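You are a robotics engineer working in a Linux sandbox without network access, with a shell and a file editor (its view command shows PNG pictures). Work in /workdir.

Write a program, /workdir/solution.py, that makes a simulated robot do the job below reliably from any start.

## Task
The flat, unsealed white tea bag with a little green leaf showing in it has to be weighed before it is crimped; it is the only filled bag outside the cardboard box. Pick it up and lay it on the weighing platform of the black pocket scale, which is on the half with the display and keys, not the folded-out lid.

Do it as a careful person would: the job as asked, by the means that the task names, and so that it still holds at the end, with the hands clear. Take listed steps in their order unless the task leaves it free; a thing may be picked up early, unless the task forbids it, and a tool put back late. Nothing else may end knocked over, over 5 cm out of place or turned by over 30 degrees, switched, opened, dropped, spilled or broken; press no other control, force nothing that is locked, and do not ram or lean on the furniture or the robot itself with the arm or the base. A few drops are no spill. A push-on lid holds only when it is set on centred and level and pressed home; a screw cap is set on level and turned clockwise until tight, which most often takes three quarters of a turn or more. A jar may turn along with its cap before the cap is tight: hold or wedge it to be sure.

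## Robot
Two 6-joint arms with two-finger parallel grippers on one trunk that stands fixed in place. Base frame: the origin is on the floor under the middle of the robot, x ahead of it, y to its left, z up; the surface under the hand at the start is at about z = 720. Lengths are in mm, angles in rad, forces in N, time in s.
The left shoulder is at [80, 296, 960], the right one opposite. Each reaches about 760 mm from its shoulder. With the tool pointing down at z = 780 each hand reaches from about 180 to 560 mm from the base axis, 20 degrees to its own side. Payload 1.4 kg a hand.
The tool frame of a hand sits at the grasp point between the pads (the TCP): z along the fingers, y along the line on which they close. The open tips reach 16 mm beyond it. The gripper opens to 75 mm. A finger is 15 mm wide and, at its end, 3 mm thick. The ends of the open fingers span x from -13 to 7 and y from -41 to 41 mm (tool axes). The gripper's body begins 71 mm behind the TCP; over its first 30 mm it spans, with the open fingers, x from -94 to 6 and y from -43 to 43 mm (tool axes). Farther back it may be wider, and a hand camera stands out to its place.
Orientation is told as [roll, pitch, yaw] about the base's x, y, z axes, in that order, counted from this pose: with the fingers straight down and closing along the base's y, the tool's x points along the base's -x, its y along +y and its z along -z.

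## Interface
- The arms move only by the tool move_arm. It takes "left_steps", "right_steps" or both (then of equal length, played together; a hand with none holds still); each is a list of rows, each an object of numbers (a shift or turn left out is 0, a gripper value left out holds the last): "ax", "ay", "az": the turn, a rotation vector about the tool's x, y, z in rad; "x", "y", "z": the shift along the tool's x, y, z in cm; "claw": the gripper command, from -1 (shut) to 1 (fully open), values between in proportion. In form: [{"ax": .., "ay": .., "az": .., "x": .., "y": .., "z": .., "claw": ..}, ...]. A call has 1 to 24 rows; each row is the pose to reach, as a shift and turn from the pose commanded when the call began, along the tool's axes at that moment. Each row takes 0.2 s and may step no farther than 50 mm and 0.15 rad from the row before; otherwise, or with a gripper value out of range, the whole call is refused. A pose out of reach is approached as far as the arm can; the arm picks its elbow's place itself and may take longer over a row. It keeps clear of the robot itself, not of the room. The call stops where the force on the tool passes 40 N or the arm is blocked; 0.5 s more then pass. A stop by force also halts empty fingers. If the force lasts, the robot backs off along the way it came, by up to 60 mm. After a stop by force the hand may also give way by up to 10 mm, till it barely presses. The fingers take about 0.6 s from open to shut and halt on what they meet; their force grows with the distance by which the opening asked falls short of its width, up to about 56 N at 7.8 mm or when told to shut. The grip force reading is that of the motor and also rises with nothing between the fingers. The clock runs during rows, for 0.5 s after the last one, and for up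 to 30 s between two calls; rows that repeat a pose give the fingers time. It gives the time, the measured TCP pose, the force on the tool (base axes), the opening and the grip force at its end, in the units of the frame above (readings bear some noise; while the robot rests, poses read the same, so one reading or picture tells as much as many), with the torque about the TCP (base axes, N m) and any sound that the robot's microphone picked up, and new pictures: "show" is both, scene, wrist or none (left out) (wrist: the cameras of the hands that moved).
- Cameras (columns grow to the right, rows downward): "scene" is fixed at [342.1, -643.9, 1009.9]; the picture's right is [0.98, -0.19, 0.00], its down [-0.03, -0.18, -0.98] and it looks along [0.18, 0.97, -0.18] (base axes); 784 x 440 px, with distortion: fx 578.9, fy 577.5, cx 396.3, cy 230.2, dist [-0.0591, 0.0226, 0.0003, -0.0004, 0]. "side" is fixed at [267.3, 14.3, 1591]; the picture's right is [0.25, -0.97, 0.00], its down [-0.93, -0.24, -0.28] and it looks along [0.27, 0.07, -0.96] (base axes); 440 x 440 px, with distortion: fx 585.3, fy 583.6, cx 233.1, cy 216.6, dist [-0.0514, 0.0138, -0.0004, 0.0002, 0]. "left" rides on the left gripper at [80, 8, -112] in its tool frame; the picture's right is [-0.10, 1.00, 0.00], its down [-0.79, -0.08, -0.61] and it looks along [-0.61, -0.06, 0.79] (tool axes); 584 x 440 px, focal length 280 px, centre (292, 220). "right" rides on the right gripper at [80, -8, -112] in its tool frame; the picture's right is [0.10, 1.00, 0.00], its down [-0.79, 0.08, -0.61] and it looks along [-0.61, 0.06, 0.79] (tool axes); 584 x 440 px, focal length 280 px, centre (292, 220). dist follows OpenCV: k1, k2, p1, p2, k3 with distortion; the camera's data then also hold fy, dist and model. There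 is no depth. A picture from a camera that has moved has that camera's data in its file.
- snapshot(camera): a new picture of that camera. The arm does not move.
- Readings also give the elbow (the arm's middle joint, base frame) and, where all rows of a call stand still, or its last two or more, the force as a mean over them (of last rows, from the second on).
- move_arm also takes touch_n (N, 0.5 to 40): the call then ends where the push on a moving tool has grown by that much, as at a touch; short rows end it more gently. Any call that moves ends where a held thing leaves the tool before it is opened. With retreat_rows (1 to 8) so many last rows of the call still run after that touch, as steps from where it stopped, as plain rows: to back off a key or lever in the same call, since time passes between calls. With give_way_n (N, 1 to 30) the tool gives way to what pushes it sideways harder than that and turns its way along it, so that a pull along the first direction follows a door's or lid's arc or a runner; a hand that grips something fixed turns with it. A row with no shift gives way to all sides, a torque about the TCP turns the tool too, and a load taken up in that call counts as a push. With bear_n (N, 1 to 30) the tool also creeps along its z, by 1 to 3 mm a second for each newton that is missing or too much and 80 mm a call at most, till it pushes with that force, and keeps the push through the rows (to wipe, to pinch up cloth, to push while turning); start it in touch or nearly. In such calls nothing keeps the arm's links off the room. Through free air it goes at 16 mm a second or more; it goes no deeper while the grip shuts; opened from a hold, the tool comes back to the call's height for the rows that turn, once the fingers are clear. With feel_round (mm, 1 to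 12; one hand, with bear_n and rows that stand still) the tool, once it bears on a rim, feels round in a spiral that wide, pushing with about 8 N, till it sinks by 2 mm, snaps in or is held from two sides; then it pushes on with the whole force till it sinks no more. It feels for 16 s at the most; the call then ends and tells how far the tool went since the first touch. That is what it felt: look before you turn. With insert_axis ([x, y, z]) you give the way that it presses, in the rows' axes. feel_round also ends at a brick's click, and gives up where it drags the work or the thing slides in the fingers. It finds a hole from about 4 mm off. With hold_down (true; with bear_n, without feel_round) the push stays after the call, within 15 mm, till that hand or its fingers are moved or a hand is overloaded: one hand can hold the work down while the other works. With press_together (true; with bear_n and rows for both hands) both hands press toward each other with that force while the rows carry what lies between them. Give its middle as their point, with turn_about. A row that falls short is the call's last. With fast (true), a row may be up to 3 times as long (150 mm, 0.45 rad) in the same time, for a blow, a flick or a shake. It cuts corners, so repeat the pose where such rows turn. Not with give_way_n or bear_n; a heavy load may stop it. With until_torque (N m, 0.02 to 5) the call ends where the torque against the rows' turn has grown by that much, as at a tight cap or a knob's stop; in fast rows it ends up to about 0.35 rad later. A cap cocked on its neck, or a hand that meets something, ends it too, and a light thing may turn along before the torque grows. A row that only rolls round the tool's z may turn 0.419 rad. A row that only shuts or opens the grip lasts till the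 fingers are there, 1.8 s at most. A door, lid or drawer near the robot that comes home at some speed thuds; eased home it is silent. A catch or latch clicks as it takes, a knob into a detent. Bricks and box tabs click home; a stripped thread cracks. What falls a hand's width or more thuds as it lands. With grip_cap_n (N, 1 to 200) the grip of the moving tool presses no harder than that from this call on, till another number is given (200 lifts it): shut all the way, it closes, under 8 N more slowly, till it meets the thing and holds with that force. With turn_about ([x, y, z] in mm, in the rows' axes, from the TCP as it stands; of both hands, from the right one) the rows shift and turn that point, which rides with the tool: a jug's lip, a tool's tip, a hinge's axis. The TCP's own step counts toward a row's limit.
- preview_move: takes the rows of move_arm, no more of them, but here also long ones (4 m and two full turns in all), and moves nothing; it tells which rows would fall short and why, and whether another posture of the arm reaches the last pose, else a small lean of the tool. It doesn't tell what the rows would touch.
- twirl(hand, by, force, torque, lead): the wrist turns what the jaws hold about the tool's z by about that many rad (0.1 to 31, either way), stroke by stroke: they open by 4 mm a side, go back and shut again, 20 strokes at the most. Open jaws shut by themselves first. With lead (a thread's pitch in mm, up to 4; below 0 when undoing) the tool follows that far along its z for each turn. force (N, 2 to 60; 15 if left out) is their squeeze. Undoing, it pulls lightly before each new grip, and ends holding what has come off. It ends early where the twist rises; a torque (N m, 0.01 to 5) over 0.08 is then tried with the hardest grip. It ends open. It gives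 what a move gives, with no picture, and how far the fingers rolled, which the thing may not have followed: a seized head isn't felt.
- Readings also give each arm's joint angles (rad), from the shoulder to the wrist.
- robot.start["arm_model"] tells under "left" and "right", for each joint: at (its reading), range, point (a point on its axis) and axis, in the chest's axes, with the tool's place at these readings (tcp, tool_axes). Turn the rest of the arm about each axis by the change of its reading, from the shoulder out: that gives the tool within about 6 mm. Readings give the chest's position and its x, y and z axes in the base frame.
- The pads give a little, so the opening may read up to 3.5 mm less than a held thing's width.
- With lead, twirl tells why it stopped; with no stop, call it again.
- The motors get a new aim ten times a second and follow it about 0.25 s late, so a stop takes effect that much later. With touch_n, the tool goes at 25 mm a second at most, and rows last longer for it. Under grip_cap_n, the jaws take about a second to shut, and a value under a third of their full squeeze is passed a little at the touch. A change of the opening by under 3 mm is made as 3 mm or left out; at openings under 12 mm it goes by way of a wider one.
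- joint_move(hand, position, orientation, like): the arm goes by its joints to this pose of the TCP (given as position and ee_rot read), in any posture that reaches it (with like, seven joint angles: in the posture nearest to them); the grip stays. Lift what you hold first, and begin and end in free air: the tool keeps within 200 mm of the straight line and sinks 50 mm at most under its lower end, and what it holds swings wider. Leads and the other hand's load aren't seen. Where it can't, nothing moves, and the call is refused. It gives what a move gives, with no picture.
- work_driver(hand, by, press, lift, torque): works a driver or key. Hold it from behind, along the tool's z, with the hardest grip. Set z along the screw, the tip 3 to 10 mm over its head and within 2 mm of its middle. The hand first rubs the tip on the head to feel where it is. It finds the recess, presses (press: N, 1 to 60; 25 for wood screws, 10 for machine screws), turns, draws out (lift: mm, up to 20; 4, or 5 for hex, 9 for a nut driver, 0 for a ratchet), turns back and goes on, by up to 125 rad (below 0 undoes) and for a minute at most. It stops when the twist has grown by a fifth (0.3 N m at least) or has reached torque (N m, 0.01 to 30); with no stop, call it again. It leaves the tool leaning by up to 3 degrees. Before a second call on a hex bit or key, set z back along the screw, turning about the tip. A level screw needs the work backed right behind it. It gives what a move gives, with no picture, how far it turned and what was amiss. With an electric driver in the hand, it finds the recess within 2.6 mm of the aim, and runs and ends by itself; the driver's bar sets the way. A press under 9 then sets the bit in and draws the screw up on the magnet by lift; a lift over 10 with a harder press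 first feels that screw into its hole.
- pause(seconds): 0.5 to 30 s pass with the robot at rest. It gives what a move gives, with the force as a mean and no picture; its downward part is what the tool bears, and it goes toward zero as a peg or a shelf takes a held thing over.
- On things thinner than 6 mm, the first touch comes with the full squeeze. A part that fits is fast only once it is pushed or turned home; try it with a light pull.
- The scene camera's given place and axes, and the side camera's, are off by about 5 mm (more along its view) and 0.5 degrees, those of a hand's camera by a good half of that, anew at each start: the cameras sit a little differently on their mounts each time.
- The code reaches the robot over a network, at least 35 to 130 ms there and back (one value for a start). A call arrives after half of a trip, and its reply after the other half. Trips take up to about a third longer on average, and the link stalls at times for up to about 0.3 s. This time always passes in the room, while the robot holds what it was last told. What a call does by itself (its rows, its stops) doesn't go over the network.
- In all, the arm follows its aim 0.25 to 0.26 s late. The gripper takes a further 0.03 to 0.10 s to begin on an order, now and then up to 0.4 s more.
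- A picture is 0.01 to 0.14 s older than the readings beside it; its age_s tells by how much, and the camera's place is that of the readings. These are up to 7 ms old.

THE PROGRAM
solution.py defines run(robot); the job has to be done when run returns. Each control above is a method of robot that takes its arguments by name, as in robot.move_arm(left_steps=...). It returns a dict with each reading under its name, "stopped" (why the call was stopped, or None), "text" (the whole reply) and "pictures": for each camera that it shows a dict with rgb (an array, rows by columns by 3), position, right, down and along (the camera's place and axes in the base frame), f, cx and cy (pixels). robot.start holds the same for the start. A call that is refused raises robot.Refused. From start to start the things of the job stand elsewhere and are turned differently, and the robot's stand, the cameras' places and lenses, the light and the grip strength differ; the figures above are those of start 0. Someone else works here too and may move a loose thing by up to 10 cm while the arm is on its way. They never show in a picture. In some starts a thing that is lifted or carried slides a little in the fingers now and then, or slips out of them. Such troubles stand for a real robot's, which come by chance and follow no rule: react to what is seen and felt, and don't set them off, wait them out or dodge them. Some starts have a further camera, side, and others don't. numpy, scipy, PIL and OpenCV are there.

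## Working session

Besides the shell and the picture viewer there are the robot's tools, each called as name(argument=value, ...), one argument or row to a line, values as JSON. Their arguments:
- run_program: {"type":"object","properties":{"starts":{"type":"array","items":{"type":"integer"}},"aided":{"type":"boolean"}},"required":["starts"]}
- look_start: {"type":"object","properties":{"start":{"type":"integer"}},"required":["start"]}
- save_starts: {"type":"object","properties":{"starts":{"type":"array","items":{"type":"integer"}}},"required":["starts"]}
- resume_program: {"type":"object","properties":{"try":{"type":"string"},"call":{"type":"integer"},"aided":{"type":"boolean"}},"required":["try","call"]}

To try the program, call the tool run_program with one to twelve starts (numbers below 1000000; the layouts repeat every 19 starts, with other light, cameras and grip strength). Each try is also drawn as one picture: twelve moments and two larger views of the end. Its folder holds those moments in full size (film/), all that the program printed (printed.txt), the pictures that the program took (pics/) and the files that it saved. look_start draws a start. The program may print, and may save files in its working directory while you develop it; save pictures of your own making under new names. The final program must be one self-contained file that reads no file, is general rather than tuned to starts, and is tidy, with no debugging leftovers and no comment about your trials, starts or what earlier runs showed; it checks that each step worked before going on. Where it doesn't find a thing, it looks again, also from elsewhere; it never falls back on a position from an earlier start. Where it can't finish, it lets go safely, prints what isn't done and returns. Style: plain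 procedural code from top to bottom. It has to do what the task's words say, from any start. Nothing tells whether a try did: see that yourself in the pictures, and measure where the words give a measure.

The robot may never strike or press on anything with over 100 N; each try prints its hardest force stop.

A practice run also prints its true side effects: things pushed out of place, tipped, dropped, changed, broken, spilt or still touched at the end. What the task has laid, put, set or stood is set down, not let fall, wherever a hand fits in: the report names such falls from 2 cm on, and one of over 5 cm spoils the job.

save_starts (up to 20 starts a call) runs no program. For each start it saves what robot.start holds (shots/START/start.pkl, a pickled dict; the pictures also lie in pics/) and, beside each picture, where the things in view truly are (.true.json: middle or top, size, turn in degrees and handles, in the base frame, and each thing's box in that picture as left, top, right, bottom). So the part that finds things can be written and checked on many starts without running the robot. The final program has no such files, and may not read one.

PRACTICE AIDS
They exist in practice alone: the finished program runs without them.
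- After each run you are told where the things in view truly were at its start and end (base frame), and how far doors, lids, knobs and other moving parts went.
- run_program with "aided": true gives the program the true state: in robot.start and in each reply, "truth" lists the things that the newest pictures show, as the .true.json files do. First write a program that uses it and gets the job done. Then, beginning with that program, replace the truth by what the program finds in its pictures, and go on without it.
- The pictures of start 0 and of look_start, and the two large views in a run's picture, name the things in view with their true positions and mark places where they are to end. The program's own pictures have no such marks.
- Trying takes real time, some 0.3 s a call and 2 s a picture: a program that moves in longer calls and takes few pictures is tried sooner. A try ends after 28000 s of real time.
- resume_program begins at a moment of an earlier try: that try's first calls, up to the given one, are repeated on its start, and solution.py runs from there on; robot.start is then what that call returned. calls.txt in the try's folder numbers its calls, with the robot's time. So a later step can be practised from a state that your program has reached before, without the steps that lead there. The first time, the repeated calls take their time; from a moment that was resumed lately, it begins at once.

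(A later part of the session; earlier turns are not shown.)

run_program(
  starts=[305,306,307,308,309,310,311,312,313,314,315,316],
)

```text
start 305: the program ran to its end; ended at 87 s after 45 calls; force stops 0; side effects: none; picture: runs/022_start305/film.png
truly, at the start (base frame, mm): unsealed tea bag middle [499.0, 163.0, 725.0], its own corners [[521.0, 203.0, 726.0], [467.0, 196.0, 726.0], [477.0, 127.0, 725.0], [531.0, 134.0, 725.0]], 100% lying open; scale platform top [629.0, -59.0, 740.0], turned 84.0 degrees; crimping iron jaw middle [501.0, 7.0, 735.0], turned to 16.0 degrees (shut 16.0, open 0.0); crimping iron switch middle [539.0, -31.0, 747.0], slid to 7.0 (shut 0.0, open 7.0); mini crimping iron middle [532.0, -12.0, 735.0], turned 93.0 degrees; dried leaf middle [474.0, 76.0, 724.0], turned 45.0 degrees; pocket scale middle [642.0, -62.0, 732.0], turned 84.0 degrees; leaf sack middle [627.0, -307.0, 908.0], turned -90.0 degrees; scale lid middle [648.0, -1.0, 739.0], turned to 180.0 degrees (shut 0.0, open 180.0); dry stalk middle [647.0, -141.0, 724.0], turned -90.0 degrees; scale tare key middle [668.0, -46.0, 737.0], slid to -0.0 (shut 0.0, open 2.0); scale power key middle [679.0, -47.0, 737.0], slid to -0.0 (shut 0.0, open 2.0); plastic plate middle [665.0, 160.0, 734.0], turned -90.0 degrees; dried leaf middle [621.0, 405.0, 724.0], turned -28.0 degrees; plastic spoon middle [669.0, 126.0, 730.0], turned 71.0 degrees
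truly, at the end (base frame, mm): unsealed tea bag middle [639.0, -63.0, 743.0], its own corners [[670.0, -37.0, 742.0], [616.0, -31.0, 741.0], [610.0, -92.0, 744.0], [664.0, -90.0, 741.0]], 89% lying open; scale platform top [629.0, -59.0, 740.0], turned 84.0 degrees; crimping iron jaw middle [501.0, 7.0, 735.0], turned to 16.0 degrees (shut 16.0, open 0.0); crimping iron switch middle [539.0, -31.0, 747.0], slid to 7.0 (shut 0.0, open 7.0); mini crimping iron middle [532.0, -12.0, 735.0], turned 93.0 degrees; dried leaf middle [474.0, 76.0, 724.0], turned 45.0 degrees; dried leaf middle [486.0, 88.0, 724.0], turned 8.0 degrees; pocket scale middle [642.0, -62.0, 732.0], turned 84.0 degrees; scale lid middle [648.0, -1.0, 739.0], turned to 180.0 degrees (shut 0.0, open 180.0); scale tare key middle [668.0, -46.0, 737.0], slid to -0.0 (shut 0.0, open 2.0); scale power key middle [679.0, -47.0, 737.0], slid to -0.0 (shut 0.0, open 2.0); dry stalk middle [647.0, -141.0, 724.0], turned -90.0 degrees; plastic spoon middle [669.0, 126.0, 730.0], turned 71.0 degrees; plastic plate middle [665.0, 160.0, 734.0], turned -90.0 degrees; leaf sack middle [627.0, -307.0, 908.0], turned -90.0 degrees; dried leaf middle [621.0, 405.0, 724.0], turned -28.0 degrees
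truly, parts that move: crimping iron jaw turns from 16 (shut) to 0 (open) degrees: 16 at the start, 16 to 16 on the way, 16 at the end; crimping iron switch slides from 0 (shut) to 7 (open) mm: 7 at the start, 7 to 7 on the way, 7 at the end; scale lid turns from 0 (shut) to 180 (open) degrees: 180 at the start, 180 to 180 on the way, 180 at the end; scale tare key slides from 0 (shut) to 2 (open) mm: -0 at the start, -0 to -0 on the way, -0 at the end; scale power key slides from 0 (shut) to 2 (open) mm: -0 at the start, -0 to -0 on the way, -0 at the end
The tea bag lies on the weighing platform.

start 306: the program ran to its end; ended at 90 s after 48 calls; force stops 0; side effects: none; picture: runs/022_start306/film.png
truly, at the start (base frame, mm): unsealed tea bag middle [499.0, 113.0, 725.0], its own corners [[521.0, 153.0, 726.0], [467.0, 146.0, 726.0], [477.0, 77.0, 725.0], [531.0, 84.0, 725.0]], 100% lying open; scale platform top [653.0, -89.0, 740.0], turned -100.0 degrees; crimping iron switch middle [539.0, -81.0, 747.0], slid to 7.0 (shut 0.0, open 7.0); crimping iron jaw middle [501.0, -43.0, 735.0], turned to 16.0 degrees (shut 16.0, open 0.0); mini crimping iron middle [532.0, -62.0, 735.0], turned 93.0 degrees; leaf sack middle [627.0, -357.0, 908.0], turned -90.0 degrees; scale power key middle [602.0, -98.0, 737.0], slid to -0.0 (shut 0.0, open 2.0); dried leaf middle [474.0, 26.0, 724.0], turned 45.0 degrees; scale tare key middle [613.0, -99.0, 737.0], slid to -0.0 (shut 0.0, open 2.0); scale lid middle [630.0, -145.0, 739.0], turned to 180.0 degrees (shut 0.0, open 180.0); dried leaf middle [486.0, 38.0, 724.0], turned 8.0 degrees; dry stalk middle [647.0, -191.0, 724.0], turned -90.0 degrees; pocket scale middle [640.0, -85.0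, 732.0], turned -100.0 degrees; crimping iron cord middle [553.0, -490.0, 729.0]; dried leaf middle [545.0, 348.0, 724.0], turned 15.0 degrees; plastic plate middle [665.0, 110.0, 734.0], turned -90.0 degrees
truly, at the end (base frame, mm): unsealed tea bag middle [650.0, -91.0, 743.0], its own corners [[683.0, -69.0, 741.0], [630.0, -56.0, 741.0], [619.0, -116.0, 742.0], [673.0, -120.0, 742.0]], 87% lying open; scale platform top [653.0, -89.0, 740.0], turned -100.0 degrees; crimping iron jaw middle [501.0, -43.0, 735.0], turned to 16.0 degrees (shut 16.0, open 0.0); dried leaf middle [474.0, 26.0, 724.0], turned 45.0 degrees; crimping iron switch middle [539.0, -81.0, 747.0], slid to 7.0 (shut 0.0, open 7.0); mini crimping iron middle [532.0, -62.0, 735.0], turned 93.0 degrees; dried leaf middle [486.0, 38.0, 724.0], turned 8.0 degrees; scale power key middle [602.0, -98.0, 737.0], slid to -0.0 (shut 0.0, open 2.0); scale tare key middle [613.0, -99.0, 737.0], slid to -0.0 (shut 0.0, open 2.0); pocket scale middle [640.0, -85.0, 732.0], turned -100.0 degrees; scale lid middle [630.0, -145.0, 739.0], turned to 180.0 degrees (shut 0.0, open 180.0); dried leaf middle [545.0, 348.0, 724.0], turned 15.0 degrees; plastic spoon middle [669.0, 76.0, 730.0], turned 71.0 degrees; plastic plate middle [665.0, 110.0, 734.0], turned -90.0 degrees; dry stalk middle [647.0, -191.0, 724.0], turned -90.0 degrees; dried leaf middle [621.0, 355.0, 724.0], turned -28.0 degrees
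truly, parts that move: crimping iron switch slides from 0 (shut) to 7 (open) mm: 7 at the start, 7 to 7 on the way, 7 at the end; crimping iron jaw turns from 16 (shut) to 0 (open) degrees: 16 at the start, 16 to 16 on the way, 16 at the end; scale power key slides from 0 (shut) to 2 (open) mm: -0 at the start, -0 to -0 on the way, -0 at the end; scale tare key slides from 0 (shut) to 2 (open) mm: -0 at the start, -0 to -0 on the way, -0 at the end; scale lid turns from 0 (shut) to 180 (open) degrees: 180 at the start, 180 to 180 on the way, 180 at the end
The tea bag lies on the weighing platform.

start 307: the program ran to its end; ended at 89 s after 47 calls; force stops 0; side effects: none; picture: runs/022_start307/film.png
truly, at the start (base frame, mm): unsealed tea bag middle [499.0, 163.0, 725.0], its own corners [[521.0, 203.0, 726.0], [467.0, 196.0, 726.0], [477.0, 127.0, 725.0], [531.0, 134.0, 725.0]], 100% lying open; scale platform top [645.0, -47.0, 740.0], turned -102.0 degrees; dried leaf middle [474.0, 76.0, 724.0], turned 45.0 degrees; dried leaf middle [486.0, 88.0, 724.0], turned 8.0 degrees; crimping iron jaw middle [501.0, 7.0, 735.0], turned to 16.0 degrees (shut 16.0, open 0.0); mini crimping iron middle [532.0, -12.0, 735.0], turned 93.0 degrees; dried leaf middle [545.0, 398.0, 724.0], turned 15.0 degrees; plastic plate middle [665.0, 160.0, 734.0], turned -90.0 degrees; plastic spoon middle [669.0, 126.0, 730.0], turned 71.0 degrees; scale power key middle [594.0, -53.0, 737.0], slid to -0.0 (shut 0.0, open 2.0); scale tare key middle [604.0, -56.0, 737.0], slid to -0.0 (shut 0.0, open 2.0); pocket scale middle [632.0, -42.0, 732.0], turned -102.0 degrees; dried leaf middle [621.0, 405.0, 724.0], turned -28.0 degrees; scale lid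 middle [620.0, -102.0, 739.0], turned to 180.0 degrees (shut 0.0, open 180.0)
truly, at the end (base frame, mm): unsealed tea bag middle [643.0, -45.0, 744.0], its own corners [[677.0, -22.0, 742.0], [624.0, -9.0, 740.0], [611.0, -61.0, 750.0], [656.0, -80.0, 744.0]], 86% lying open; scale platform top [645.0, -47.0, 740.0], turned -102.0 degrees; crimping iron jaw middle [501.0, 7.0, 735.0], turned to 16.0 degrees (shut 16.0, open 0.0); crimping iron switch middle [539.0, -31.0, 747.0], slid to 7.0 (shut 0.0, open 7.0); mini crimping iron middle [532.0, -12.0, 735.0], turned 93.0 degrees; dried leaf middle [474.0, 76.0, 724.0], turned 45.0 degrees; dried leaf middle [486.0, 88.0, 724.0], turned 8.0 degrees; scale power key middle [594.0, -53.0, 737.0], slid to -0.0 (shut 0.0, open 2.0); scale tare key middle [604.0, -56.0, 737.0], slid to -0.0 (shut 0.0, open 2.0); scale lid middle [620.0, -102.0, 739.0], turned to 180.0 degrees (shut 0.0, open 180.0); pocket scale middle [632.0, -42.0, 732.0], turned -102.0 degrees; dried leaf middle [545.0, 398.0, 724.0], turned 15.0 degrees; plastic spoon middle [669.0, 126.0, 730.0], turned 71.0 degrees; plastic plate middle [665.0, 160.0, 734.0], turned -90.0 degrees; dried leaf middle [722.0, -79.0, 724.0], turned -60.0 degrees; leaf sack middle [627.0, -307.0, 908.0], turned -90.0 degrees
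truly, parts that move: crimping iron jaw turns from 16 (shut) to 0 (open) degrees: 16 at the start, 16 to 16 on the way, 16 at the end; scale power key slides from 0 (shut) to 2 (open) mm: -0 at the start, -0 to -0 on the way, -0 at the end; scale tare key slides from 0 (shut) to 2 (open) mm: -0 at the start, -0 to -0 on the way, -0 at the end; scale lid turns from 0 (shut) to 180 (open) degrees: 180 at the start, 180 to 180 on the way, 180 at the end; crimping iron switch slides from 0 (shut) to 7 (open) mm: 7 at the start, 7 to 7 on the way, 7 at the end
The tea bag lies on the weighing platform.

start 308: the program ran to its end; ended at 86 s after 46 calls; force stops 0; side effects: none; picture: runs/022_start308/film.png
truly, at the start (base frame, mm): unsealed tea bag middle [499.0, 113.0, 725.0], its own corners [[521.0, 153.0, 726.0], [467.0, 146.0, 726.0], [477.0, 76.0, 725.0], [531.0, 84.0, 725.0]], 100% lying open; scale platform top [663.0, -106.0, 740.0], turned -151.0 degrees; crimping iron jaw middle [501.0, -43.0, 735.0], turned to 16.0 degrees (shut 16.0, open 0.0); mini crimping iron middle [532.0, -62.0, 735.0], turned 93.0 degrees; dried leaf middle [474.0, 26.0, 724.0], turned 45.0 degrees; dried leaf middle [486.0, 38.0, 724.0], turned 8.0 degrees; scale lid middle [605.0, -123.0, 739.0], turned to 180.0 degrees (shut 0.0, open 180.0); scale power key middle [624.0, -72.0, 737.0], slid to -0.0 (shut 0.0, open 2.0); scale tare key middle [629.0, -81.0, 737.0], slid to -0.0 (shut 0.0, open 2.0); leaf sack middle [627.0, -357.0, 908.0], turned -90.0 degrees; dry stalk middle [647.0, -191.0, 724.0], turned -90.0 degrees; pocket scale middle [658.0, -94.0, 732.0], turned -151.0 degrees; crimping iron cord middle [552.0, -490.0, 729.0];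 plastic spoon middle [669.0, 76.0, 730.0], turned 71.0 degrees; plastic plate middle [665.0, 110.0, 734.0], turned -90.0 degrees
truly, at the end (base frame, mm): unsealed tea bag middle [664.0, -115.0, 743.0], its own corners [[686.0, -83.0, 741.0], [632.0, -90.0, 741.0], [645.0, -151.0, 742.0], [697.0, -134.0, 740.0]], 90% lying open; scale platform top [663.0, -106.0, 740.0], turned -151.0 degrees; crimping iron jaw middle [501.0, -43.0, 735.0], turned to 16.0 degrees (shut 16.0, open 0.0); crimping iron switch middle [539.0, -81.0, 747.0], slid to 7.0 (shut 0.0, open 7.0); mini crimping iron middle [532.0, -62.0, 735.0], turned 93.0 degrees; dried leaf middle [474.0, 26.0, 724.0], turned 45.0 degrees; dried leaf middle [486.0, 38.0, 724.0], turned 8.0 degrees; scale lid middle [605.0, -123.0, 739.0], turned to 180.0 degrees (shut 0.0, open 180.0); scale power key middle [624.0, -72.0, 737.0], slid to -0.0 (shut 0.0, open 2.0); scale tare key middle [629.0, -81.0, 737.0], slid to -0.0 (shut 0.0, open 2.0); pocket scale middle [658.0, -94.0, 732.0], turned -151.0 degrees; dry stalk middle [647.0, -191.0, 724.0], turned -90.0 degrees; plastic spoon middle [669.0, 76.0, 730.0], turned 71.0 degrees; plastic plate middle [665.0, 110.0, 734.0], turned -90.0 degrees; dried leaf middle [621.0, 354.0, 724.0], turned -28.0 degrees; leaf sack middle [627.0, -357.0, 908.0], turned -90.0 degrees
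truly, parts that move: crimping iron jaw turns from 16 (shut) to 0 (open) degrees: 16 at the start, 16 to 16 on the way, 16 at the end; scale lid turns from 0 (shut) to 180 (open) degrees: 180 at the start, 180 to 180 on the way, 180 at the end; scale power key slides from 0 (shut) to 2 (open) mm: -0 at the start, -0 to -0 on the way, -0 at the end; scale tare key slides from 0 (shut) to 2 (open) mm: -0 at the start, -0 to -0 on the way, -0 at the end; crimping iron switch slides from 0 (shut) to 7 (open) mm: 7 at the start, 7 to 7 on the way, 7 at the end
The tea bag lies on the weighing platform.

start 309: the program ran to its end; ended at 88 s after 47 calls; force stops 0; side effects: none; picture: runs/022_start309/film.png
truly, at the start (base frame, mm): unsealed tea bag middle [499.0, 163.0, 725.0], its own corners [[521.0, 203.0, 726.0], [467.0, 196.0, 726.0], [477.0, 126.0, 725.0], [531.0, 134.0, 725.0]], 100% lying open; scale platform top [648.0, -29.0, 740.0], turned -20.0 degrees; dried leaf middle [474.0, 76.0, 724.0], turned 45.0 degrees; dried leaf middle [486.0, 88.0, 724.0], turned 8.0 degrees; crimping iron jaw middle [501.0, 7.0, 735.0], turned to 16.0 degrees (shut 16.0, open 0.0); dried leaf middle [552.0, 344.0, 724.0], turned -15.0 degrees; mini crimping iron middle [532.0, -12.0, 735.0], turned 93.0 degrees; dried leaf middle [545.0, 398.0, 724.0], turned 15.0 degrees; plastic plate middle [665.0, 160.0, 734.0], turned -90.0 degrees; dried leaf middle [621.0, 404.0, 724.0], turned -28.0 degrees; plastic spoon middle [669.0, 126.0, 730.0], turned 71.0 degrees
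truly, at the end (base frame, mm): unsealed tea bag middle [648.0, -28.0, 743.0], its own corners [[684.0, -11.0, 741.0], [635.0, 12.0, 740.0], [614.0, -52.0, 744.0], [667.0, -56.0, 743.0]], 91% lying open; scale platform top [648.0, -29.0, 740.0], turned -20.0 degrees; crimping iron jaw middle [501.0, 7.0, 735.0], turned to 16.0 degrees (shut 16.0, open 0.0); crimping iron switch middle [539.0, -31.0, 747.0], slid to 7.0 (shut 0.0, open 7.0); mini crimping iron middle [532.0, -12.0, 735.0], turned 93.0 degrees; dried leaf middle [474.0, 76.0, 724.0], turned 45.0 degrees; dried leaf middle [486.0, 88.0, 724.0], turned 8.0 degrees; pocket scale middle [641.0, -41.0, 732.0], turned -20.0 degrees; scale power key middle [647.0, -81.0, 737.0], slid to -0.0 (shut 0.0, open 2.0); scale tare key middle [650.0, -70.0, 737.0], slid to -0.0 (shut 0.0, open 2.0); dry stalk middle [647.0, -141.0, 724.0], turned -90.0 degrees; dried leaf middle [552.0, 344.0, 724.0], turned -15.0 degrees; dried leaf middle [545.0, 398.0, 724.0], turned 15.0 degrees; scale lid middle [698.0, -62.0, 739.0], turned to 180.0 degrees (shut 0.0, open 180.0); plastic spoon middle [669.0, 126.0, 730.0], turned 71.0 degrees; plastic plate middle [665.0, 160.0, 734.0], turned -90.0 degrees
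truly, parts that move: crimping iron jaw turns from 16 (shut) to 0 (open) degrees: 16 at the start, 16 to 16 on the way, 16 at the end; scale power key slides from 0 (shut) to 2 (open) mm: -0 at the start, -0 to -0 on the way, -0 at the end; scale tare key slides from 0 (shut) to 2 (open) mm: -0 at the start, -0 to -0 on the way, -0 at the end; scale lid turns from 0 (shut) to 180 (open) degrees: 180 at the start, 180 to 180 on the way, 180 at the end; crimping iron switch slides from 0 (shut) to 7 (open) mm: 7 at the start, 7 to 7 on the way, 7 at the end
The tea bag lies on the weighing platform.

start 310: the program ran to its end; ended at 88 s after 47 calls; force stops 0; side effects: none; picture: runs/022_start310/film.png
truly, at the start (base frame, mm): unsealed tea bag middle [499.0, 113.0, 725.0], its own corners [[521.0, 153.0, 726.0], [467.0, 146.0, 726.0], [477.0, 76.0, 725.0], [531.0, 84.0, 725.0]], 100% lying open; scale platform top [658.0, -105.0, 740.0], turned -154.0 degrees; crimping iron jaw middle [501.0, -43.0, 735.0], turned to 16.0 degrees (shut 16.0, open 0.0); mini crimping iron middle [532.0, -62.0, 735.0], turned 93.0 degrees; dried leaf middle [474.0, 26.0, 724.0], turned 45.0 degrees; scale lid middle [599.0, -119.0, 739.0], turned to 180.0 degrees (shut 0.0, open 180.0); dried leaf middle [486.0, 38.0, 724.0], turned 8.0 degrees; leaf sack middle [627.0, -357.0, 908.0], turned -90.0 degrees; scale power key middle [621.0, -68.0, 737.0], slid to -0.0 (shut 0.0, open 2.0); scale tare key middle [626.0, -78.0, 737.0], slid to -0.0 (shut 0.0, open 2.0); pocket scale middle [654.0, -92.0, 732.0], turned -154.0 degrees; dried leaf middle [552.0, 294.0, 724.0], turned -15.0 degrees; crimping iron cord middle [552.0, -490.0, 729.0]
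truly, at the end (base frame, mm): unsealed tea bag middle [657.0, -109.0, 743.0], its own corners [[675.0, -73.0, 741.0], [629.0, -86.0, 758.0], [639.0, -146.0, 741.0], [691.0, -126.0, 742.0]], 88% lying open; scale platform top [658.0, -105.0, 740.0], turned -153.0 degrees; crimping iron jaw middle [501.0, -43.0, 735.0], turned to 16.0 degrees (shut 16.0, open 0.0); crimping iron switch middle [539.0, -81.0, 747.0], slid to 7.0 (shut 0.0, open 7.0); dried leaf middle [474.0, 26.0, 724.0], turned 45.0 degrees; mini crimping iron middle [532.0, -62.0, 735.0], turned 93.0 degrees; dried leaf middle [486.0, 38.0, 724.0], turned 8.0 degrees; scale lid middle [599.0, -119.0, 739.0], turned to 180.0 degrees (shut 0.0, open 180.0); scale power key middle [621.0, -68.0, 737.0], slid to -0.0 (shut 0.0, open 2.0); scale tare key middle [626.0, -78.0, 737.0], slid to -0.0 (shut 0.0, open 2.0); pocket scale middle [654.0, -92.0, 732.0], turned -153.0 degrees; dried leaf middle [552.0, 294.0, 724.0], turned -15.0 degrees; plastic spoon middle [669.0, 76.0, 730.0], turned 71.0 degrees; plastic plate middle [665.0, 110.0, 734.0], turned -90.0 degrees; dry stalk middle [647.0, -191.0, 724.0], turned -90.0 degrees; dried leaf middle [621.0, 354.0, 724.0], turned -28.0 degrees
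truly, parts that move: crimping iron jaw turns from 16 (shut) to 0 (open) degrees: 16 at the start, 16 to 16 on the way, 16 at the end; scale lid turns from 0 (shut) to 180 (open) degrees: 180 at the start, 180 to 180 on the way, 180 at the end; scale power key slides from 0 (shut) to 2 (open) mm: -0 at the start, -0 to -0 on the way, -0 at the end; scale tare key slides from 0 (shut) to 2 (open) mm: -0 at the start, -0 to -0 on the way, -0 at the end; crimping iron switch slides from 0 (shut) to 7 (open) mm: 7 at the start, 7 to 7 on the way, 7 at the end
The tea bag lies on the weighing platform.

start 311: the program ran to its end; ended at 91 s after 47 calls; force stops 0; side effects: none; picture: runs/022_start311/film.png
truly, at the start (base frame, mm): unsealed tea bag middle [499.0, 163.0, 725.0], its own corners [[521.0, 203.0, 726.0], [467.0, 196.0, 726.0], [477.0, 126.0, 725.0], [531.0, 134.0, 725.0]], 100% lying open; scale platform top [630.0, -66.0, 740.0], turned -107.0 degrees; dried leaf middle [474.0, 76.0, 724.0], turned 45.0 degrees; dried leaf middle [486.0, 88.0, 724.0], turned 8.0 degrees; crimping iron jaw middle [501.0, 7.0, 735.0], turned to 16.0 degrees (shut 16.0, open 0.0); mini crimping iron middle [532.0, -12.0, 735.0], turned 93.0 degrees; dried leaf middle [552.0, 344.0, 724.0], turned -15.0 degrees; dried leaf middle [545.0, 398.0, 724.0], turned 15.0 degrees; plastic plate middle [665.0, 160.0, 734.0], turned -90.0 degrees; plastic spoon middle [669.0, 126.0, 730.0], turned 71.0 degrees; scale power key middle [578.0, -68.0, 737.0], slid to -0.0 (shut 0.0, open 2.0); scale tare key middle [588.0, -71.0, 737.0], slid to -0.0 (shut 0.0, open 2.0); leaf sack middle [627.0, -307.0, 908.0], turned -90.0 degrees; scale lid middle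 [600.0, -119.0, 739.0], turned to 180.0 degrees (shut 0.0, open 180.0); dried leaf middle [621.0, 404.0, 724.0], turned -28.0 degrees; pocket scale middle [617.0, -60.0, 732.0], turned -107.0 degrees
truly, at the end (base frame, mm): unsealed tea bag middle [627.0, -60.0, 743.0], its own corners [[666.0, -48.0, 741.0], [618.0, -21.0, 741.0], [590.0, -75.0, 744.0], [641.0, -95.0, 741.0]], 89% lying open; scale platform top [630.0, -66.0, 740.0], turned -107.0 degrees; crimping iron jaw middle [501.0, 7.0, 735.0], turned to 16.0 degrees (shut 16.0, open 0.0); crimping iron switch middle [539.0, -31.0, 747.0], slid to 7.0 (shut 0.0, open 7.0); mini crimping iron middle [532.0, -12.0, 735.0], turned 93.0 degrees; dried leaf middle [474.0, 76.0, 724.0], turned 45.0 degrees; scale power key middle [578.0, -68.0, 737.0], slid to -0.0 (shut 0.0, open 2.0); dried leaf middle [486.0, 88.0, 724.0], turned 8.0 degrees; scale tare key middle [588.0, -71.0, 737.0], slid to -0.0 (shut 0.0, open 2.0); scale lid middle [600.0, -118.0, 739.0], turned to 180.0 degrees (shut 0.0, open 180.0); pocket scale middle [617.0, -60.0, 732.0], turned -107.0 degrees; dried leaf middle [552.0, 344.0, 724.0], turned -15.0 degrees; dried leaf middle [545.0, 398.0, 724.0], turned 15.0 degrees; plastic spoon middle [669.0, 126.0, 730.0], turned 71.0 degrees; leaf sack middle [627.0, -307.0, 908.0], turned -90.0 degrees; plastic plate middle [665.0, 160.0, 734.0], turned -90.0 degrees
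truly, parts that move: crimping iron jaw turns from 16 (shut) to 0 (open) degrees: 16 at the start, 16 to 16 on the way, 16 at the end; scale power key slides from 0 (shut) to 2 (open) mm: -0 at the start, -0 to -0 on the way, -0 at the end; scale tare key slides from 0 (shut) to 2 (open) mm: -0 at the start, -0 to -0 on the way, -0 at the end; scale lid turns from 0 (shut) to 180 (open) degrees: 180 at the start, 180 to 180 on the way, 180 at the end; crimping iron switch slides from 0 (shut) to 7 (open) mm: 7 at the start, 7 to 7 on the way, 7 at the end
The tea bag lies on the weighing platform.

start 312: the program ran to its end; ended at 90 s after 47 calls; force stops 0; side effects: none; picture: runs/022_start312/film.png
truly, at the start (base frame, mm): unsealed tea bag middle [499.0, 113.0, 725.0], its own corners [[521.0, 153.0, 726.0], [467.0, 146.0, 726.0], [477.0, 76.0, 725.0], [531.0, 84.0, 725.0]], 100% lying open; scale platform top [649.0, -111.0, 740.0], turned -82.0 degrees; crimping iron jaw middle [501.0, -43.0, 735.0], turned to 16.0 degrees (shut 16.0, open 0.0); mini crimping iron middle [532.0, -62.0, 735.0], turned 93.0 degrees; dried leaf middle [474.0, 26.0, 724.0], turned 45.0 degrees; scale power key middle [603.0, -135.0, 737.0], slid to -0.0 (shut 0.0, open 2.0); dried leaf middle [486.0, 38.0, 724.0], turned 8.0 degrees; scale tare key middle [614.0, -133.0, 737.0], slid to -0.0 (shut 0.0, open 2.0); leaf sack middle [627.0, -357.0, 908.0], turned -90.0 degrees; scale lid middle [644.0, -171.0, 739.0], turned to 180.0 degrees (shut 0.0, open 180.0); pocket scale middle [636.0, -111.0, 732.0], turned -82.0 degrees; dried leaf middle [552.0, 294.0, 724.0], turned -15.0 degrees; dried leaf middle [545.0, 348.0, 724.0], turned 15.0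 degrees; crimping iron cord middle [552.0, -490.0, 729.0]; plastic spoon middle [669.0, 76.0, 730.0], turned 71.0 degrees
truly, at the end (base frame, mm): unsealed tea bag middle [647.0, -115.0, 743.0], its own corners [[674.0, -87.0, 741.0], [619.0, -85.0, 741.0], [623.0, -148.0, 743.0], [677.0, -138.0, 741.0]], 89% lying open; scale platform top [650.0, -111.0, 740.0], turned -82.0 degrees; crimping iron jaw middle [501.0, -43.0, 735.0], turned to 16.0 degrees (shut 16.0, open 0.0); dried leaf middle [474.0, 26.0, 724.0], turned 45.0 degrees; crimping iron switch middle [539.0, -81.0, 747.0], slid to 7.0 (shut 0.0, open 7.0); dried leaf middle [486.0, 38.0, 724.0], turned 8.0 degrees; mini crimping iron middle [532.0, -62.0, 735.0], turned 93.0 degrees; scale power key middle [603.0, -135.0, 737.0], slid to -0.0 (shut 0.0, open 2.0); scale tare key middle [614.0, -133.0, 737.0], slid to -0.0 (shut 0.0, open 2.0); pocket scale middle [636.0, -111.0, 732.0], turned -82.0 degrees; scale lid middle [644.0, -171.0, 739.0], turned to 180.0 degrees (shut 0.0, open 180.0); dried leaf middle [545.0, 348.0, 724.0], turned 15.0 degrees; dried leaf middle [552.0, 294.0, 724.0], turned -15.0 degrees; plastic spoon middle [669.0, 76.0, 730.0], turned 71.0 degrees; plastic plate middle [665.0, 110.0, 734.0], turned -90.0 degrees; dried leaf middle [621.0, 354.0, 724.0], turned -28.0 degrees
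truly, parts that move: crimping iron jaw turns from 16 (shut) to 0 (open) degrees: 16 at the start, 16 to 16 on the way, 16 at the end; scale power key slides from 0 (shut) to 2 (open) mm: -0 at the start, -0 to -0 on the way, -0 at the end; scale tare key slides from 0 (shut) to 2 (open) mm: -0 at the start, -0 to -0 on the way, -0 at the end; scale lid turns from 0 (shut) to 180 (open) degrees: 180 at the start, 180 to 180 on the way, 180 at the end; crimping iron switch slides from 0 (shut) to 7 (open) mm: 7 at the start, 7 to 7 on the way, 7 at the end
The tea bag lies on the weighing platform.

start 313: the program ran to its end; ended at 82 s after 46 calls; force stops 0; side effects: none; picture: runs/022_start313/film.png
truly, at the start (base frame, mm): unsealed tea bag middle [499.0, 113.0, 725.0], its own corners [[521.0, 153.0, 726.0], [467.0, 146.0, 726.0], [477.0, 76.0, 725.0], [531.0, 84.0, 725.0]], 100% lying open; scale platform top [596.0, -82.0, 740.0], turned 0.0 degrees; dried leaf middle [474.0, 26.0, 724.0], turned 45.0 degrees; dried leaf middle [486.0, 38.0, 724.0], turned 8.0 degrees; crimping iron jaw middle [501.0, -43.0, 735.0], turned to 16.0 degrees (shut 16.0, open 0.0); mini crimping iron middle [532.0, -62.0, 735.0], turned 93.0 degrees; pocket scale middle [594.0, -95.0, 732.0], turned 0.0 degrees; scale tare key middle [613.0, -119.0, 737.0], slid to -0.0 (shut 0.0, open 2.0); scale power key middle [613.0, -130.0, 737.0], slid to -0.0 (shut 0.0, open 2.0); dried leaf middle [545.0, 348.0, 724.0], turned 15.0 degrees; leaf sack middle [627.0, -357.0, 908.0], turned -90.0 degrees; scale lid middle [655.0, -95.0, 739.0], turned to 180.0 degrees (shut 0.0, open 180.0); plastic plate middle [665.0, 110.0, 734.0], turned -90.0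 degrees; plastic spoon middle [669.0, 76.0, 730.0], turned 71.0 degrees; dried leaf middle [621.0, 354.0, 724.0], turned -28.0 degrees
truly, at the end (base frame, mm): unsealed tea bag middle [589.0, -76.0, 743.0], its own corners [[623.0, -56.0, 741.0], [572.0, -36.0, 745.0], [558.0, -103.0, 745.0], [613.0, -106.0, 741.0]], 92% lying open; scale platform top [596.0, -82.0, 740.0], turned 0.0 degrees; crimping iron jaw middle [501.0, -43.0, 735.0], turned to 16.0 degrees (shut 16.0, open 0.0); dried leaf middle [474.0, 26.0, 724.0], turned 45.0 degrees; crimping iron switch middle [539.0, -81.0, 747.0], slid to 7.0 (shut 0.0, open 7.0); mini crimping iron middle [532.0, -62.0, 735.0], turned 93.0 degrees; dried leaf middle [486.0, 38.0, 724.0], turned 8.0 degrees; pocket scale middle [594.0, -95.0, 732.0], turned 0.0 degrees; scale tare key middle [613.0, -119.0, 737.0], slid to -0.0 (shut 0.0, open 2.0); scale power key middle [613.0, -130.0, 737.0], slid to -0.0 (shut 0.0, open 2.0); scale lid middle [655.0, -95.0, 739.0], turned to 180.0 degrees (shut 0.0, open 180.0); dried leaf middle [545.0, 348.0, 724.0], turned 15.0 degrees; plastic spoon middle [669.0, 76.0, 730.0], turned 71.0 degrees; plastic plate middle [665.0, 110.0, 734.0], turned -90.0 degrees; dry stalk middle [647.0, -191.0, 724.0], turned -90.0 degrees; dried leaf middle [601.0, 428.0, 724.0], turned -55.0 degrees
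truly, parts that move: crimping iron jaw turns from 16 (shut) to 0 (open) degrees: 16 at the start, 16 to 16 on the way, 16 at the end; scale tare key slides from 0 (shut) to 2 (open) mm: -0 at the start, -0 to -0 on the way, -0 at the end; scale power key slides from 0 (shut) to 2 (open) mm: -0 at the start, -0 to -0 on the way, -0 at the end; scale lid turns from 0 (shut) to 180 (open) degrees: 180 at the start, 180 to 180 on the way, 180 at the end; crimping iron switch slides from 0 (shut) to 7 (open) mm: 7 at the start, 7 to 7 on the way, 7 at the end
The tea bag lies on the weighing platform.

start 314: the program ran to its end; ended at 87 s after 45 calls; force stops 0; side effects: none; picture: runs/022_start314/film.png
truly, at the start (base frame, mm): unsealed tea bag middle [499.0, 163.0, 725.0], its own corners [[521.0, 203.0, 726.0], [467.0, 196.0, 726.0], [477.0, 126.0, 725.0], [531.0, 134.0, 725.0]], 100% lying open; scale platform top [654.0, -48.0, 740.0], turned -105.0 degrees; dried leaf middle [474.0, 76.0, 724.0], turned 45.0 degrees; dried leaf middle [486.0, 88.0, 724.0], turned 8.0 degrees; crimping iron jaw middle [501.0, 7.0, 735.0], turned to 16.0 degrees (shut 16.0, open 0.0); mini crimping iron middle [532.0, -12.0, 735.0], turned 93.0 degrees; crimping iron switch middle [539.0, -31.0, 747.0], slid to 7.0 (shut 0.0, open 7.0); scale power key middle [602.0, -51.0, 737.0], slid to -0.0 (shut 0.0, open 2.0); scale tare key middle [613.0, -54.0, 737.0], slid to -0.0 (shut 0.0, open 2.0); plastic plate middle [665.0, 160.0, 734.0], turned -90.0 degrees; scale lid middle [626.0, -101.0, 739.0], turned to 180.0 degrees (shut 0.0, open 180.0); plastic spoon middle [669.0, 126.0, 730.0], turned 71.0 degrees; leaf sack middle [627.0, -307.0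, 908.0], turned -90.0 degrees
truly, at the end (base frame, mm): unsealed tea bag middle [652.0, -49.0, 743.0], its own corners [[687.0, -31.0, 741.0], [636.0, -10.0, 742.0], [620.0, -76.0, 745.0], [674.0, -78.0, 745.0]], 93% lying open; scale platform top [654.0, -48.0, 740.0], turned -105.0 degrees; crimping iron jaw middle [501.0, 7.0, 735.0], turned to 16.0 degrees (shut 16.0, open 0.0); crimping iron switch middle [539.0, -31.0, 747.0], slid to 7.0 (shut 0.0, open 7.0); mini crimping iron middle [532.0, -12.0, 735.0], turned 93.0 degrees; dried leaf middle [474.0, 76.0, 724.0], turned 45.0 degrees; dried leaf middle [486.0, 88.0, 724.0], turned 8.0 degrees; scale power key middle [602.0, -51.0, 737.0], slid to -0.0 (shut 0.0, open 2.0); scale tare key middle [613.0, -54.0, 737.0], slid to -0.0 (shut 0.0, open 2.0); scale lid middle [626.0, -101.0, 739.0], turned to 180.0 degrees (shut 0.0, open 180.0); pocket scale middle [641.0, -42.0, 732.0], turned -105.0 degrees; dry stalk middle [647.0, -141.0, 724.0], turned -90.0 degrees; plastic spoon middle [669.0, 126.0, 730.0], turned 71.0 degrees; leaf sack middle [627.0, -307.0, 908.0], turned -90.0 degrees; plastic plate middle [665.0, 160.0, 734.0], turned -90.0 degrees; dried leaf middle [621.0, 404.0, 724.0], turned -28.0 degrees
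truly, parts that move: crimping iron jaw turns from 16 (shut) to 0 (open) degrees: 16 at the start, 16 to 16 on the way, 16 at the end; crimping iron switch slides from 0 (shut) to 7 (open) mm: 7 at the start, 7 to 7 on the way, 7 at the end; scale power key slides from 0 (shut) to 2 (open) mm: -0 at the start, -0 to -0 on the way, -0 at the end; scale tare key slides from 0 (shut) to 2 (open) mm: -0 at the start, -0 to -0 on the way, -0 at the end; scale lid turns from 0 (shut) to 180 (open) degrees: 180 at the start, 180 to 180 on the way, 180 at the end
The tea bag lies on the weighing platform.

start 315: the program ran to its end; ended at 83 s after 45 calls; force stops 0; side effects: none; picture: runs/022_start315/film.png
truly, at the start (base frame, mm): unsealed tea bag middle [499.0, 113.0, 725.0], its own corners [[521.0, 153.0, 726.0], [467.0, 146.0, 726.0], [477.0, 77.0, 725.0], [531.0, 84.0, 725.0]], 100% lying open; scale platform top [628.0, -118.0, 740.0], turned -97.0 degrees; dried leaf middle [474.0, 26.0, 724.0], turned 45.0 degrees; dried leaf middle [486.0, 38.0, 724.0], turned 8.0 degrees; crimping iron jaw middle [501.0, -43.0, 735.0], turned to 16.0 degrees (shut 16.0, open 0.0); crimping iron switch middle [539.0, -81.0, 747.0], slid to 7.0 (shut 0.0, open 7.0); mini crimping iron middle [532.0, -62.0, 735.0], turned 93.0 degrees; dried leaf middle [545.0, 348.0, 724.0], turned 15.0 degrees; scale power key middle [578.0, -129.0, 737.0], slid to -0.0 (shut 0.0, open 2.0); scale tare key middle [588.0, -130.0, 737.0], slid to -0.0 (shut 0.0, open 2.0); plastic plate middle [665.0, 110.0, 734.0], turned -90.0 degrees
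truly, at the end (base frame, mm): unsealed tea bag middle [629.0, -120.0, 743.0], its own corners [[665.0, -106.0, 744.0], [617.0, -80.0, 743.0], [596.0, -145.0, 745.0], [651.0, -150.0, 743.0]], 90% lying open; scale platform top [628.0, -118.0, 740.0], turned -97.0 degrees; crimping iron jaw middle [501.0, -43.0, 735.0], turned to 16.0 degrees (shut 16.0, open 0.0); dried leaf middle [474.0, 26.0, 724.0], turned 45.0 degrees; crimping iron switch middle [539.0, -81.0, 747.0], slid to 7.0 (shut 0.0, open 7.0); dried leaf middle [486.0, 38.0, 724.0], turned 8.0 degrees; mini crimping iron middle [532.0, -62.0, 735.0], turned 93.0 degrees; scale power key middle [578.0, -129.0, 737.0], slid to -0.0 (shut 0.0, open 2.0); scale tare key middle [589.0, -130.0, 737.0], slid to -0.0 (shut 0.0, open 2.0); pocket scale middle [615.0, -114.0, 732.0], turned -97.0 degrees; scale lid middle [608.0, -174.0, 739.0], turned to 180.0 degrees (shut 0.0, open 180.0); dried leaf middle [545.0, 348.0, 724.0], turned 15.0 degrees; plastic spoon middle [669.0, 76.0, 730.0], turned 71.0 degrees; plastic plate middle [665.0, 110.0, 734.0], turned -90.0 degrees; dried leaf middle [601.0, 428.0, 724.0], turned -55.0 degrees; dried leaf middle [621.0, 355.0, 724.0], turned -28.0 degrees
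truly, parts that move: crimping iron jaw turns from 16 (shut) to 0 (open) degrees: 16 at the start, 16 to 16 on the way, 16 at the end; crimping iron switch slides from 0 (shut) to 7 (open) mm: 7 at the start, 7 to 7 on the way, 7 at the end; scale power key slides from 0 (shut) to 2 (open) mm: -0 at the start, -0 to -0 on the way, -0 at the end; scale tare key slides from 0 (shut) to 2 (open) mm: -0 at the start, -0 to -0 on the way, -0 at the end; scale lid turns from 0 (shut) to 180 (open) degrees: 180 at the start, 180 to 180 on the way, 180 at the end
The tea bag lies on the weighing platform.

start 316: the program ran to its end; ended at 92 s after 48 calls; force stops 0; side effects: none; picture: runs/022_start316/film.png
truly, at the start (base frame, mm): unsealed tea bag middle [549.0, 113.0, 725.0], its own corners [[571.0, 153.0, 726.0], [517.0, 146.0, 726.0], [527.0, 76.0, 725.0], [581.0, 84.0, 725.0]], 100% lying open; scale platform top [673.0, -91.0, 740.0], turned -30.0 degrees; crimping iron jaw middle [551.0, -43.0, 735.0], turned to 16.0 degrees (shut 16.0, open 0.0); crimping iron switch middle [589.0, -81.0, 747.0], slid to 7.0 (shut 0.0, open 7.0); dried leaf middle [524.0, 26.0, 724.0], turned 45.0 degrees; dried leaf middle [536.0, 38.0, 724.0], turned 8.0 degrees; mini crimping iron middle [582.0, -62.0, 735.0], turned 93.0 degrees; scale power key middle [663.0, -142.0, 737.0], slid to -0.0 (shut 0.0, open 2.0); dried leaf middle [595.0, 348.0, 724.0], turned 15.0 degrees; scale tare key middle [668.0, -132.0, 737.0], slid to -0.0 (shut 0.0, open 2.0)
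truly, at the end (base frame, mm): unsealed tea bag middle [671.0, -85.0, 743.0], its own corners [[705.0, -66.0, 741.0], [661.0, -48.0, 753.0], [637.0, -106.0, 742.0], [691.0, -117.0, 742.0]], 85% lying open; scale platform top [673.0, -91.0, 740.0], turned -30.0 degrees; crimping iron jaw middle [551.0, -43.0, 735.0], turned to 16.0 degrees (shut 16.0, open 0.0); dried leaf middle [524.0, 26.0, 724.0], turned 45.0 degrees; dried leaf middle [536.0, 38.0, 724.0], turned 8.0 degrees; crimping iron switch middle [589.0, -81.0, 747.0], slid to 7.0 (shut 0.0, open 7.0); mini crimping iron middle [582.0, -62.0, 735.0], turned 93.0 degrees; pocket scale middle [664.0, -102.0, 732.0], turned -30.0 degrees; scale power key middle [663.0, -142.0, 737.0], slid to -0.0 (shut 0.0, open 2.0); scale tare key middle [668.0, -132.0, 737.0], slid to -0.0 (shut 0.0, open 2.0); scale lid middle [717.0, -132.0, 739.0], turned to 180.0 degrees (shut 0.0, open 180.0); dried leaf middle [595.0, 348.0, 724.0], turned 15.0 degrees; plastic spoon middle [719.0, 76.0, 730.0], turned 71.0 degrees; plastic plate middle [715.0, 110.0, 734.0], turned -90.0 degrees; dry stalk middle [697.0, -191.0, 724.0], turned -90.0 degrees; dried leaf middle [671.0, 354.0, 724.0], turned -28.0 degrees
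truly, parts that move: crimping iron jaw turns from 16 (shut) to 0 (open) degrees: 16 at the start, 16 to 16 on the way, 16 at the end; crimping iron switch slides from 0 (shut) to 7 (open) mm: 7 at the start, 7 to 7 on the way, 7 at the end; scale power key slides from 0 (shut) to 2 (open) mm: -0 at the start, -0 to -0 on the way, -0 at the end; scale tare key slides from 0 (shut) to 2 (open) mm: -0 at the start, -0 to -0 on the way, -0 at the end; scale lid turns from 0 (shut) to 180 (open) degrees: 180 at the start, 180 to 180 on the way, 180 at the end
The tea bag lies on the weighing platform.
```

```bash
cd /workdir && python3 -c "
import glob
from PIL import Image,ImageDraw
W=Image.new('RGB',(4*400,3*300))
for i,s in enumerate(range(305,317)):
    f=sorted(glob.glob('runs/022_start%d/pics/*right.png'%s))[-1]
    im=Image.open(f).convert('RGB').crop((150,20,430,230)).resize((400,300),Image.LANCZOS)
    ImageDraw.Draw(im).text((5,5),str(s),fill=(255,255,0))
    W.paste(im,((i%4)*400,(i//4)*300))
W.save('dev/m022.png')"; cmp solution.py runs/022_start316/solution.py && python3 -m py_compile solution.py && grep -nE "open\(|pickle|truth|import " solution.py
```

```text
8:import cv2
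9:import numpy as np
10:from scipy.ndimage import map_coordinates
11:from scipy.optimize import least_squares
12:from scipy.spatial.transform import Rotation
```

View /workdir/dev/m022.png

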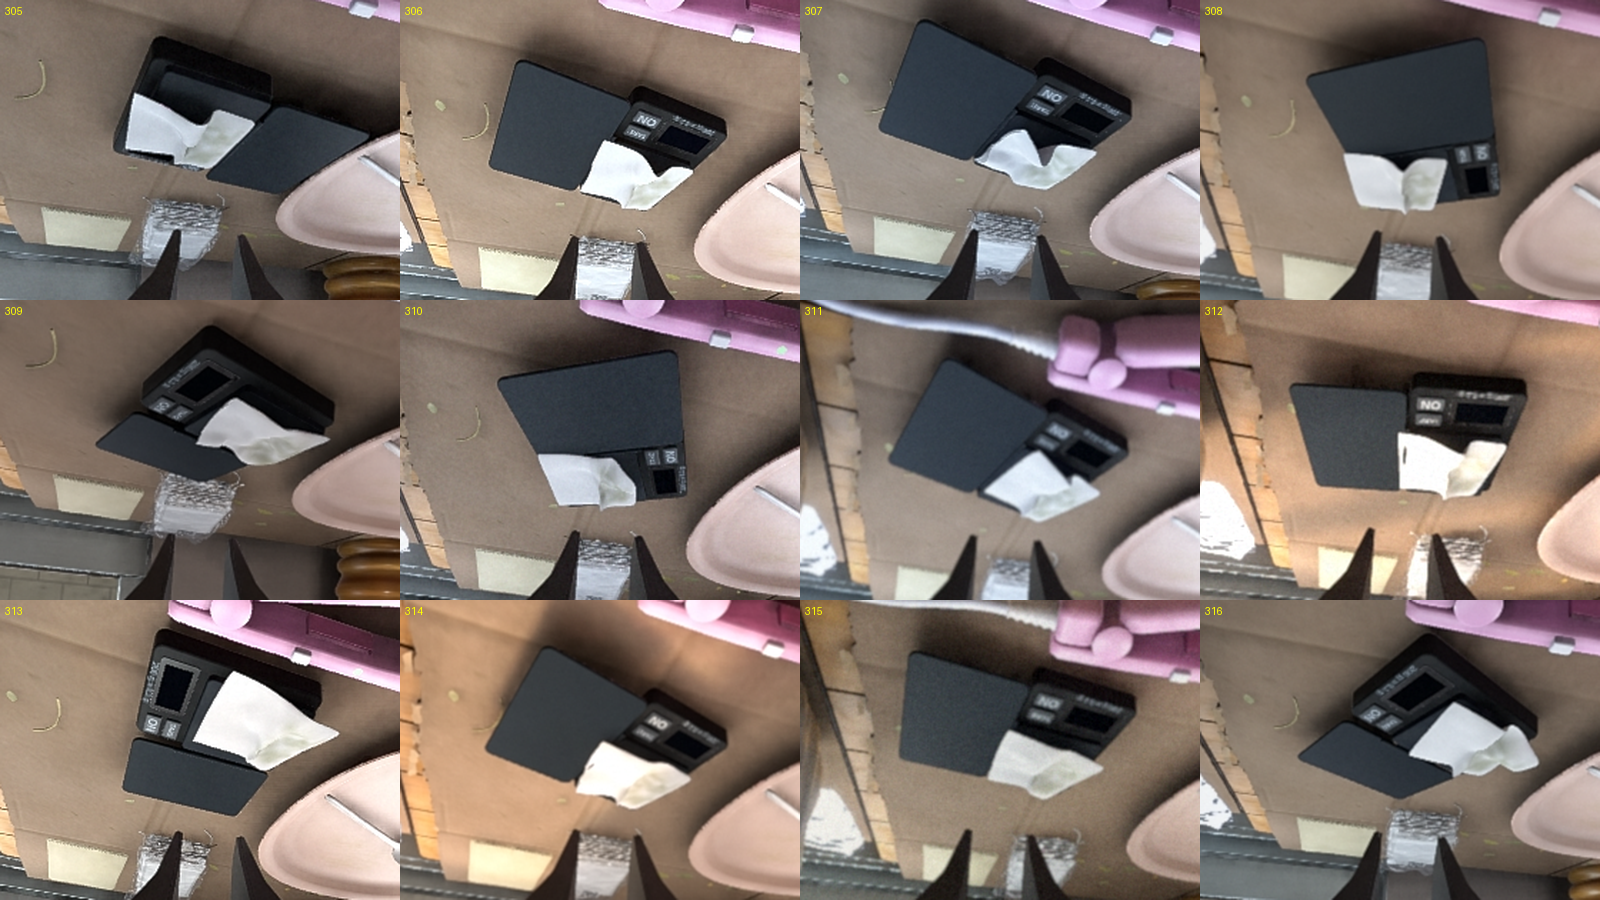

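View /workdir/runs/022_start305/film.png

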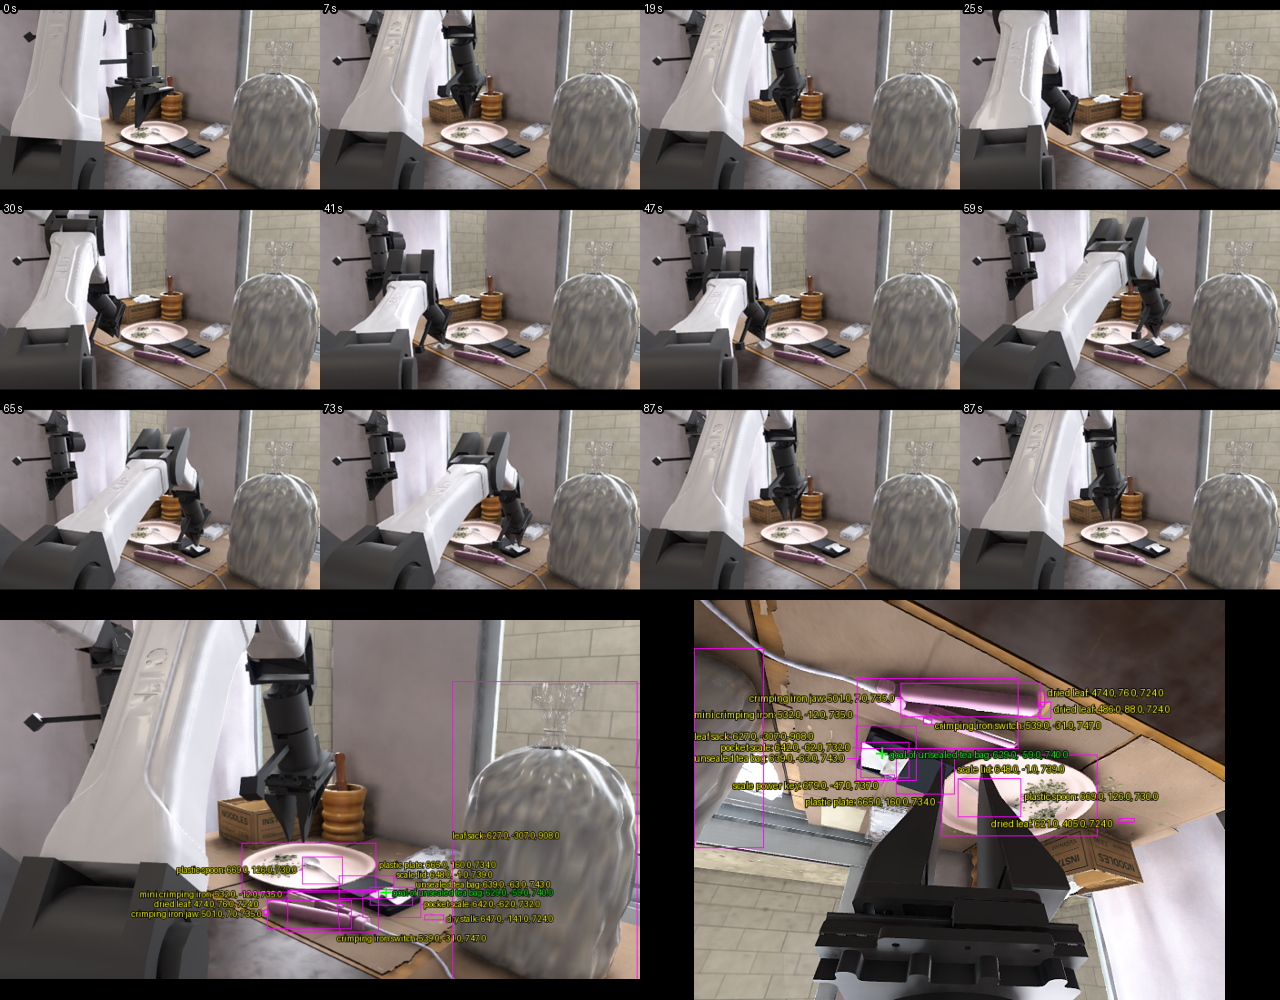

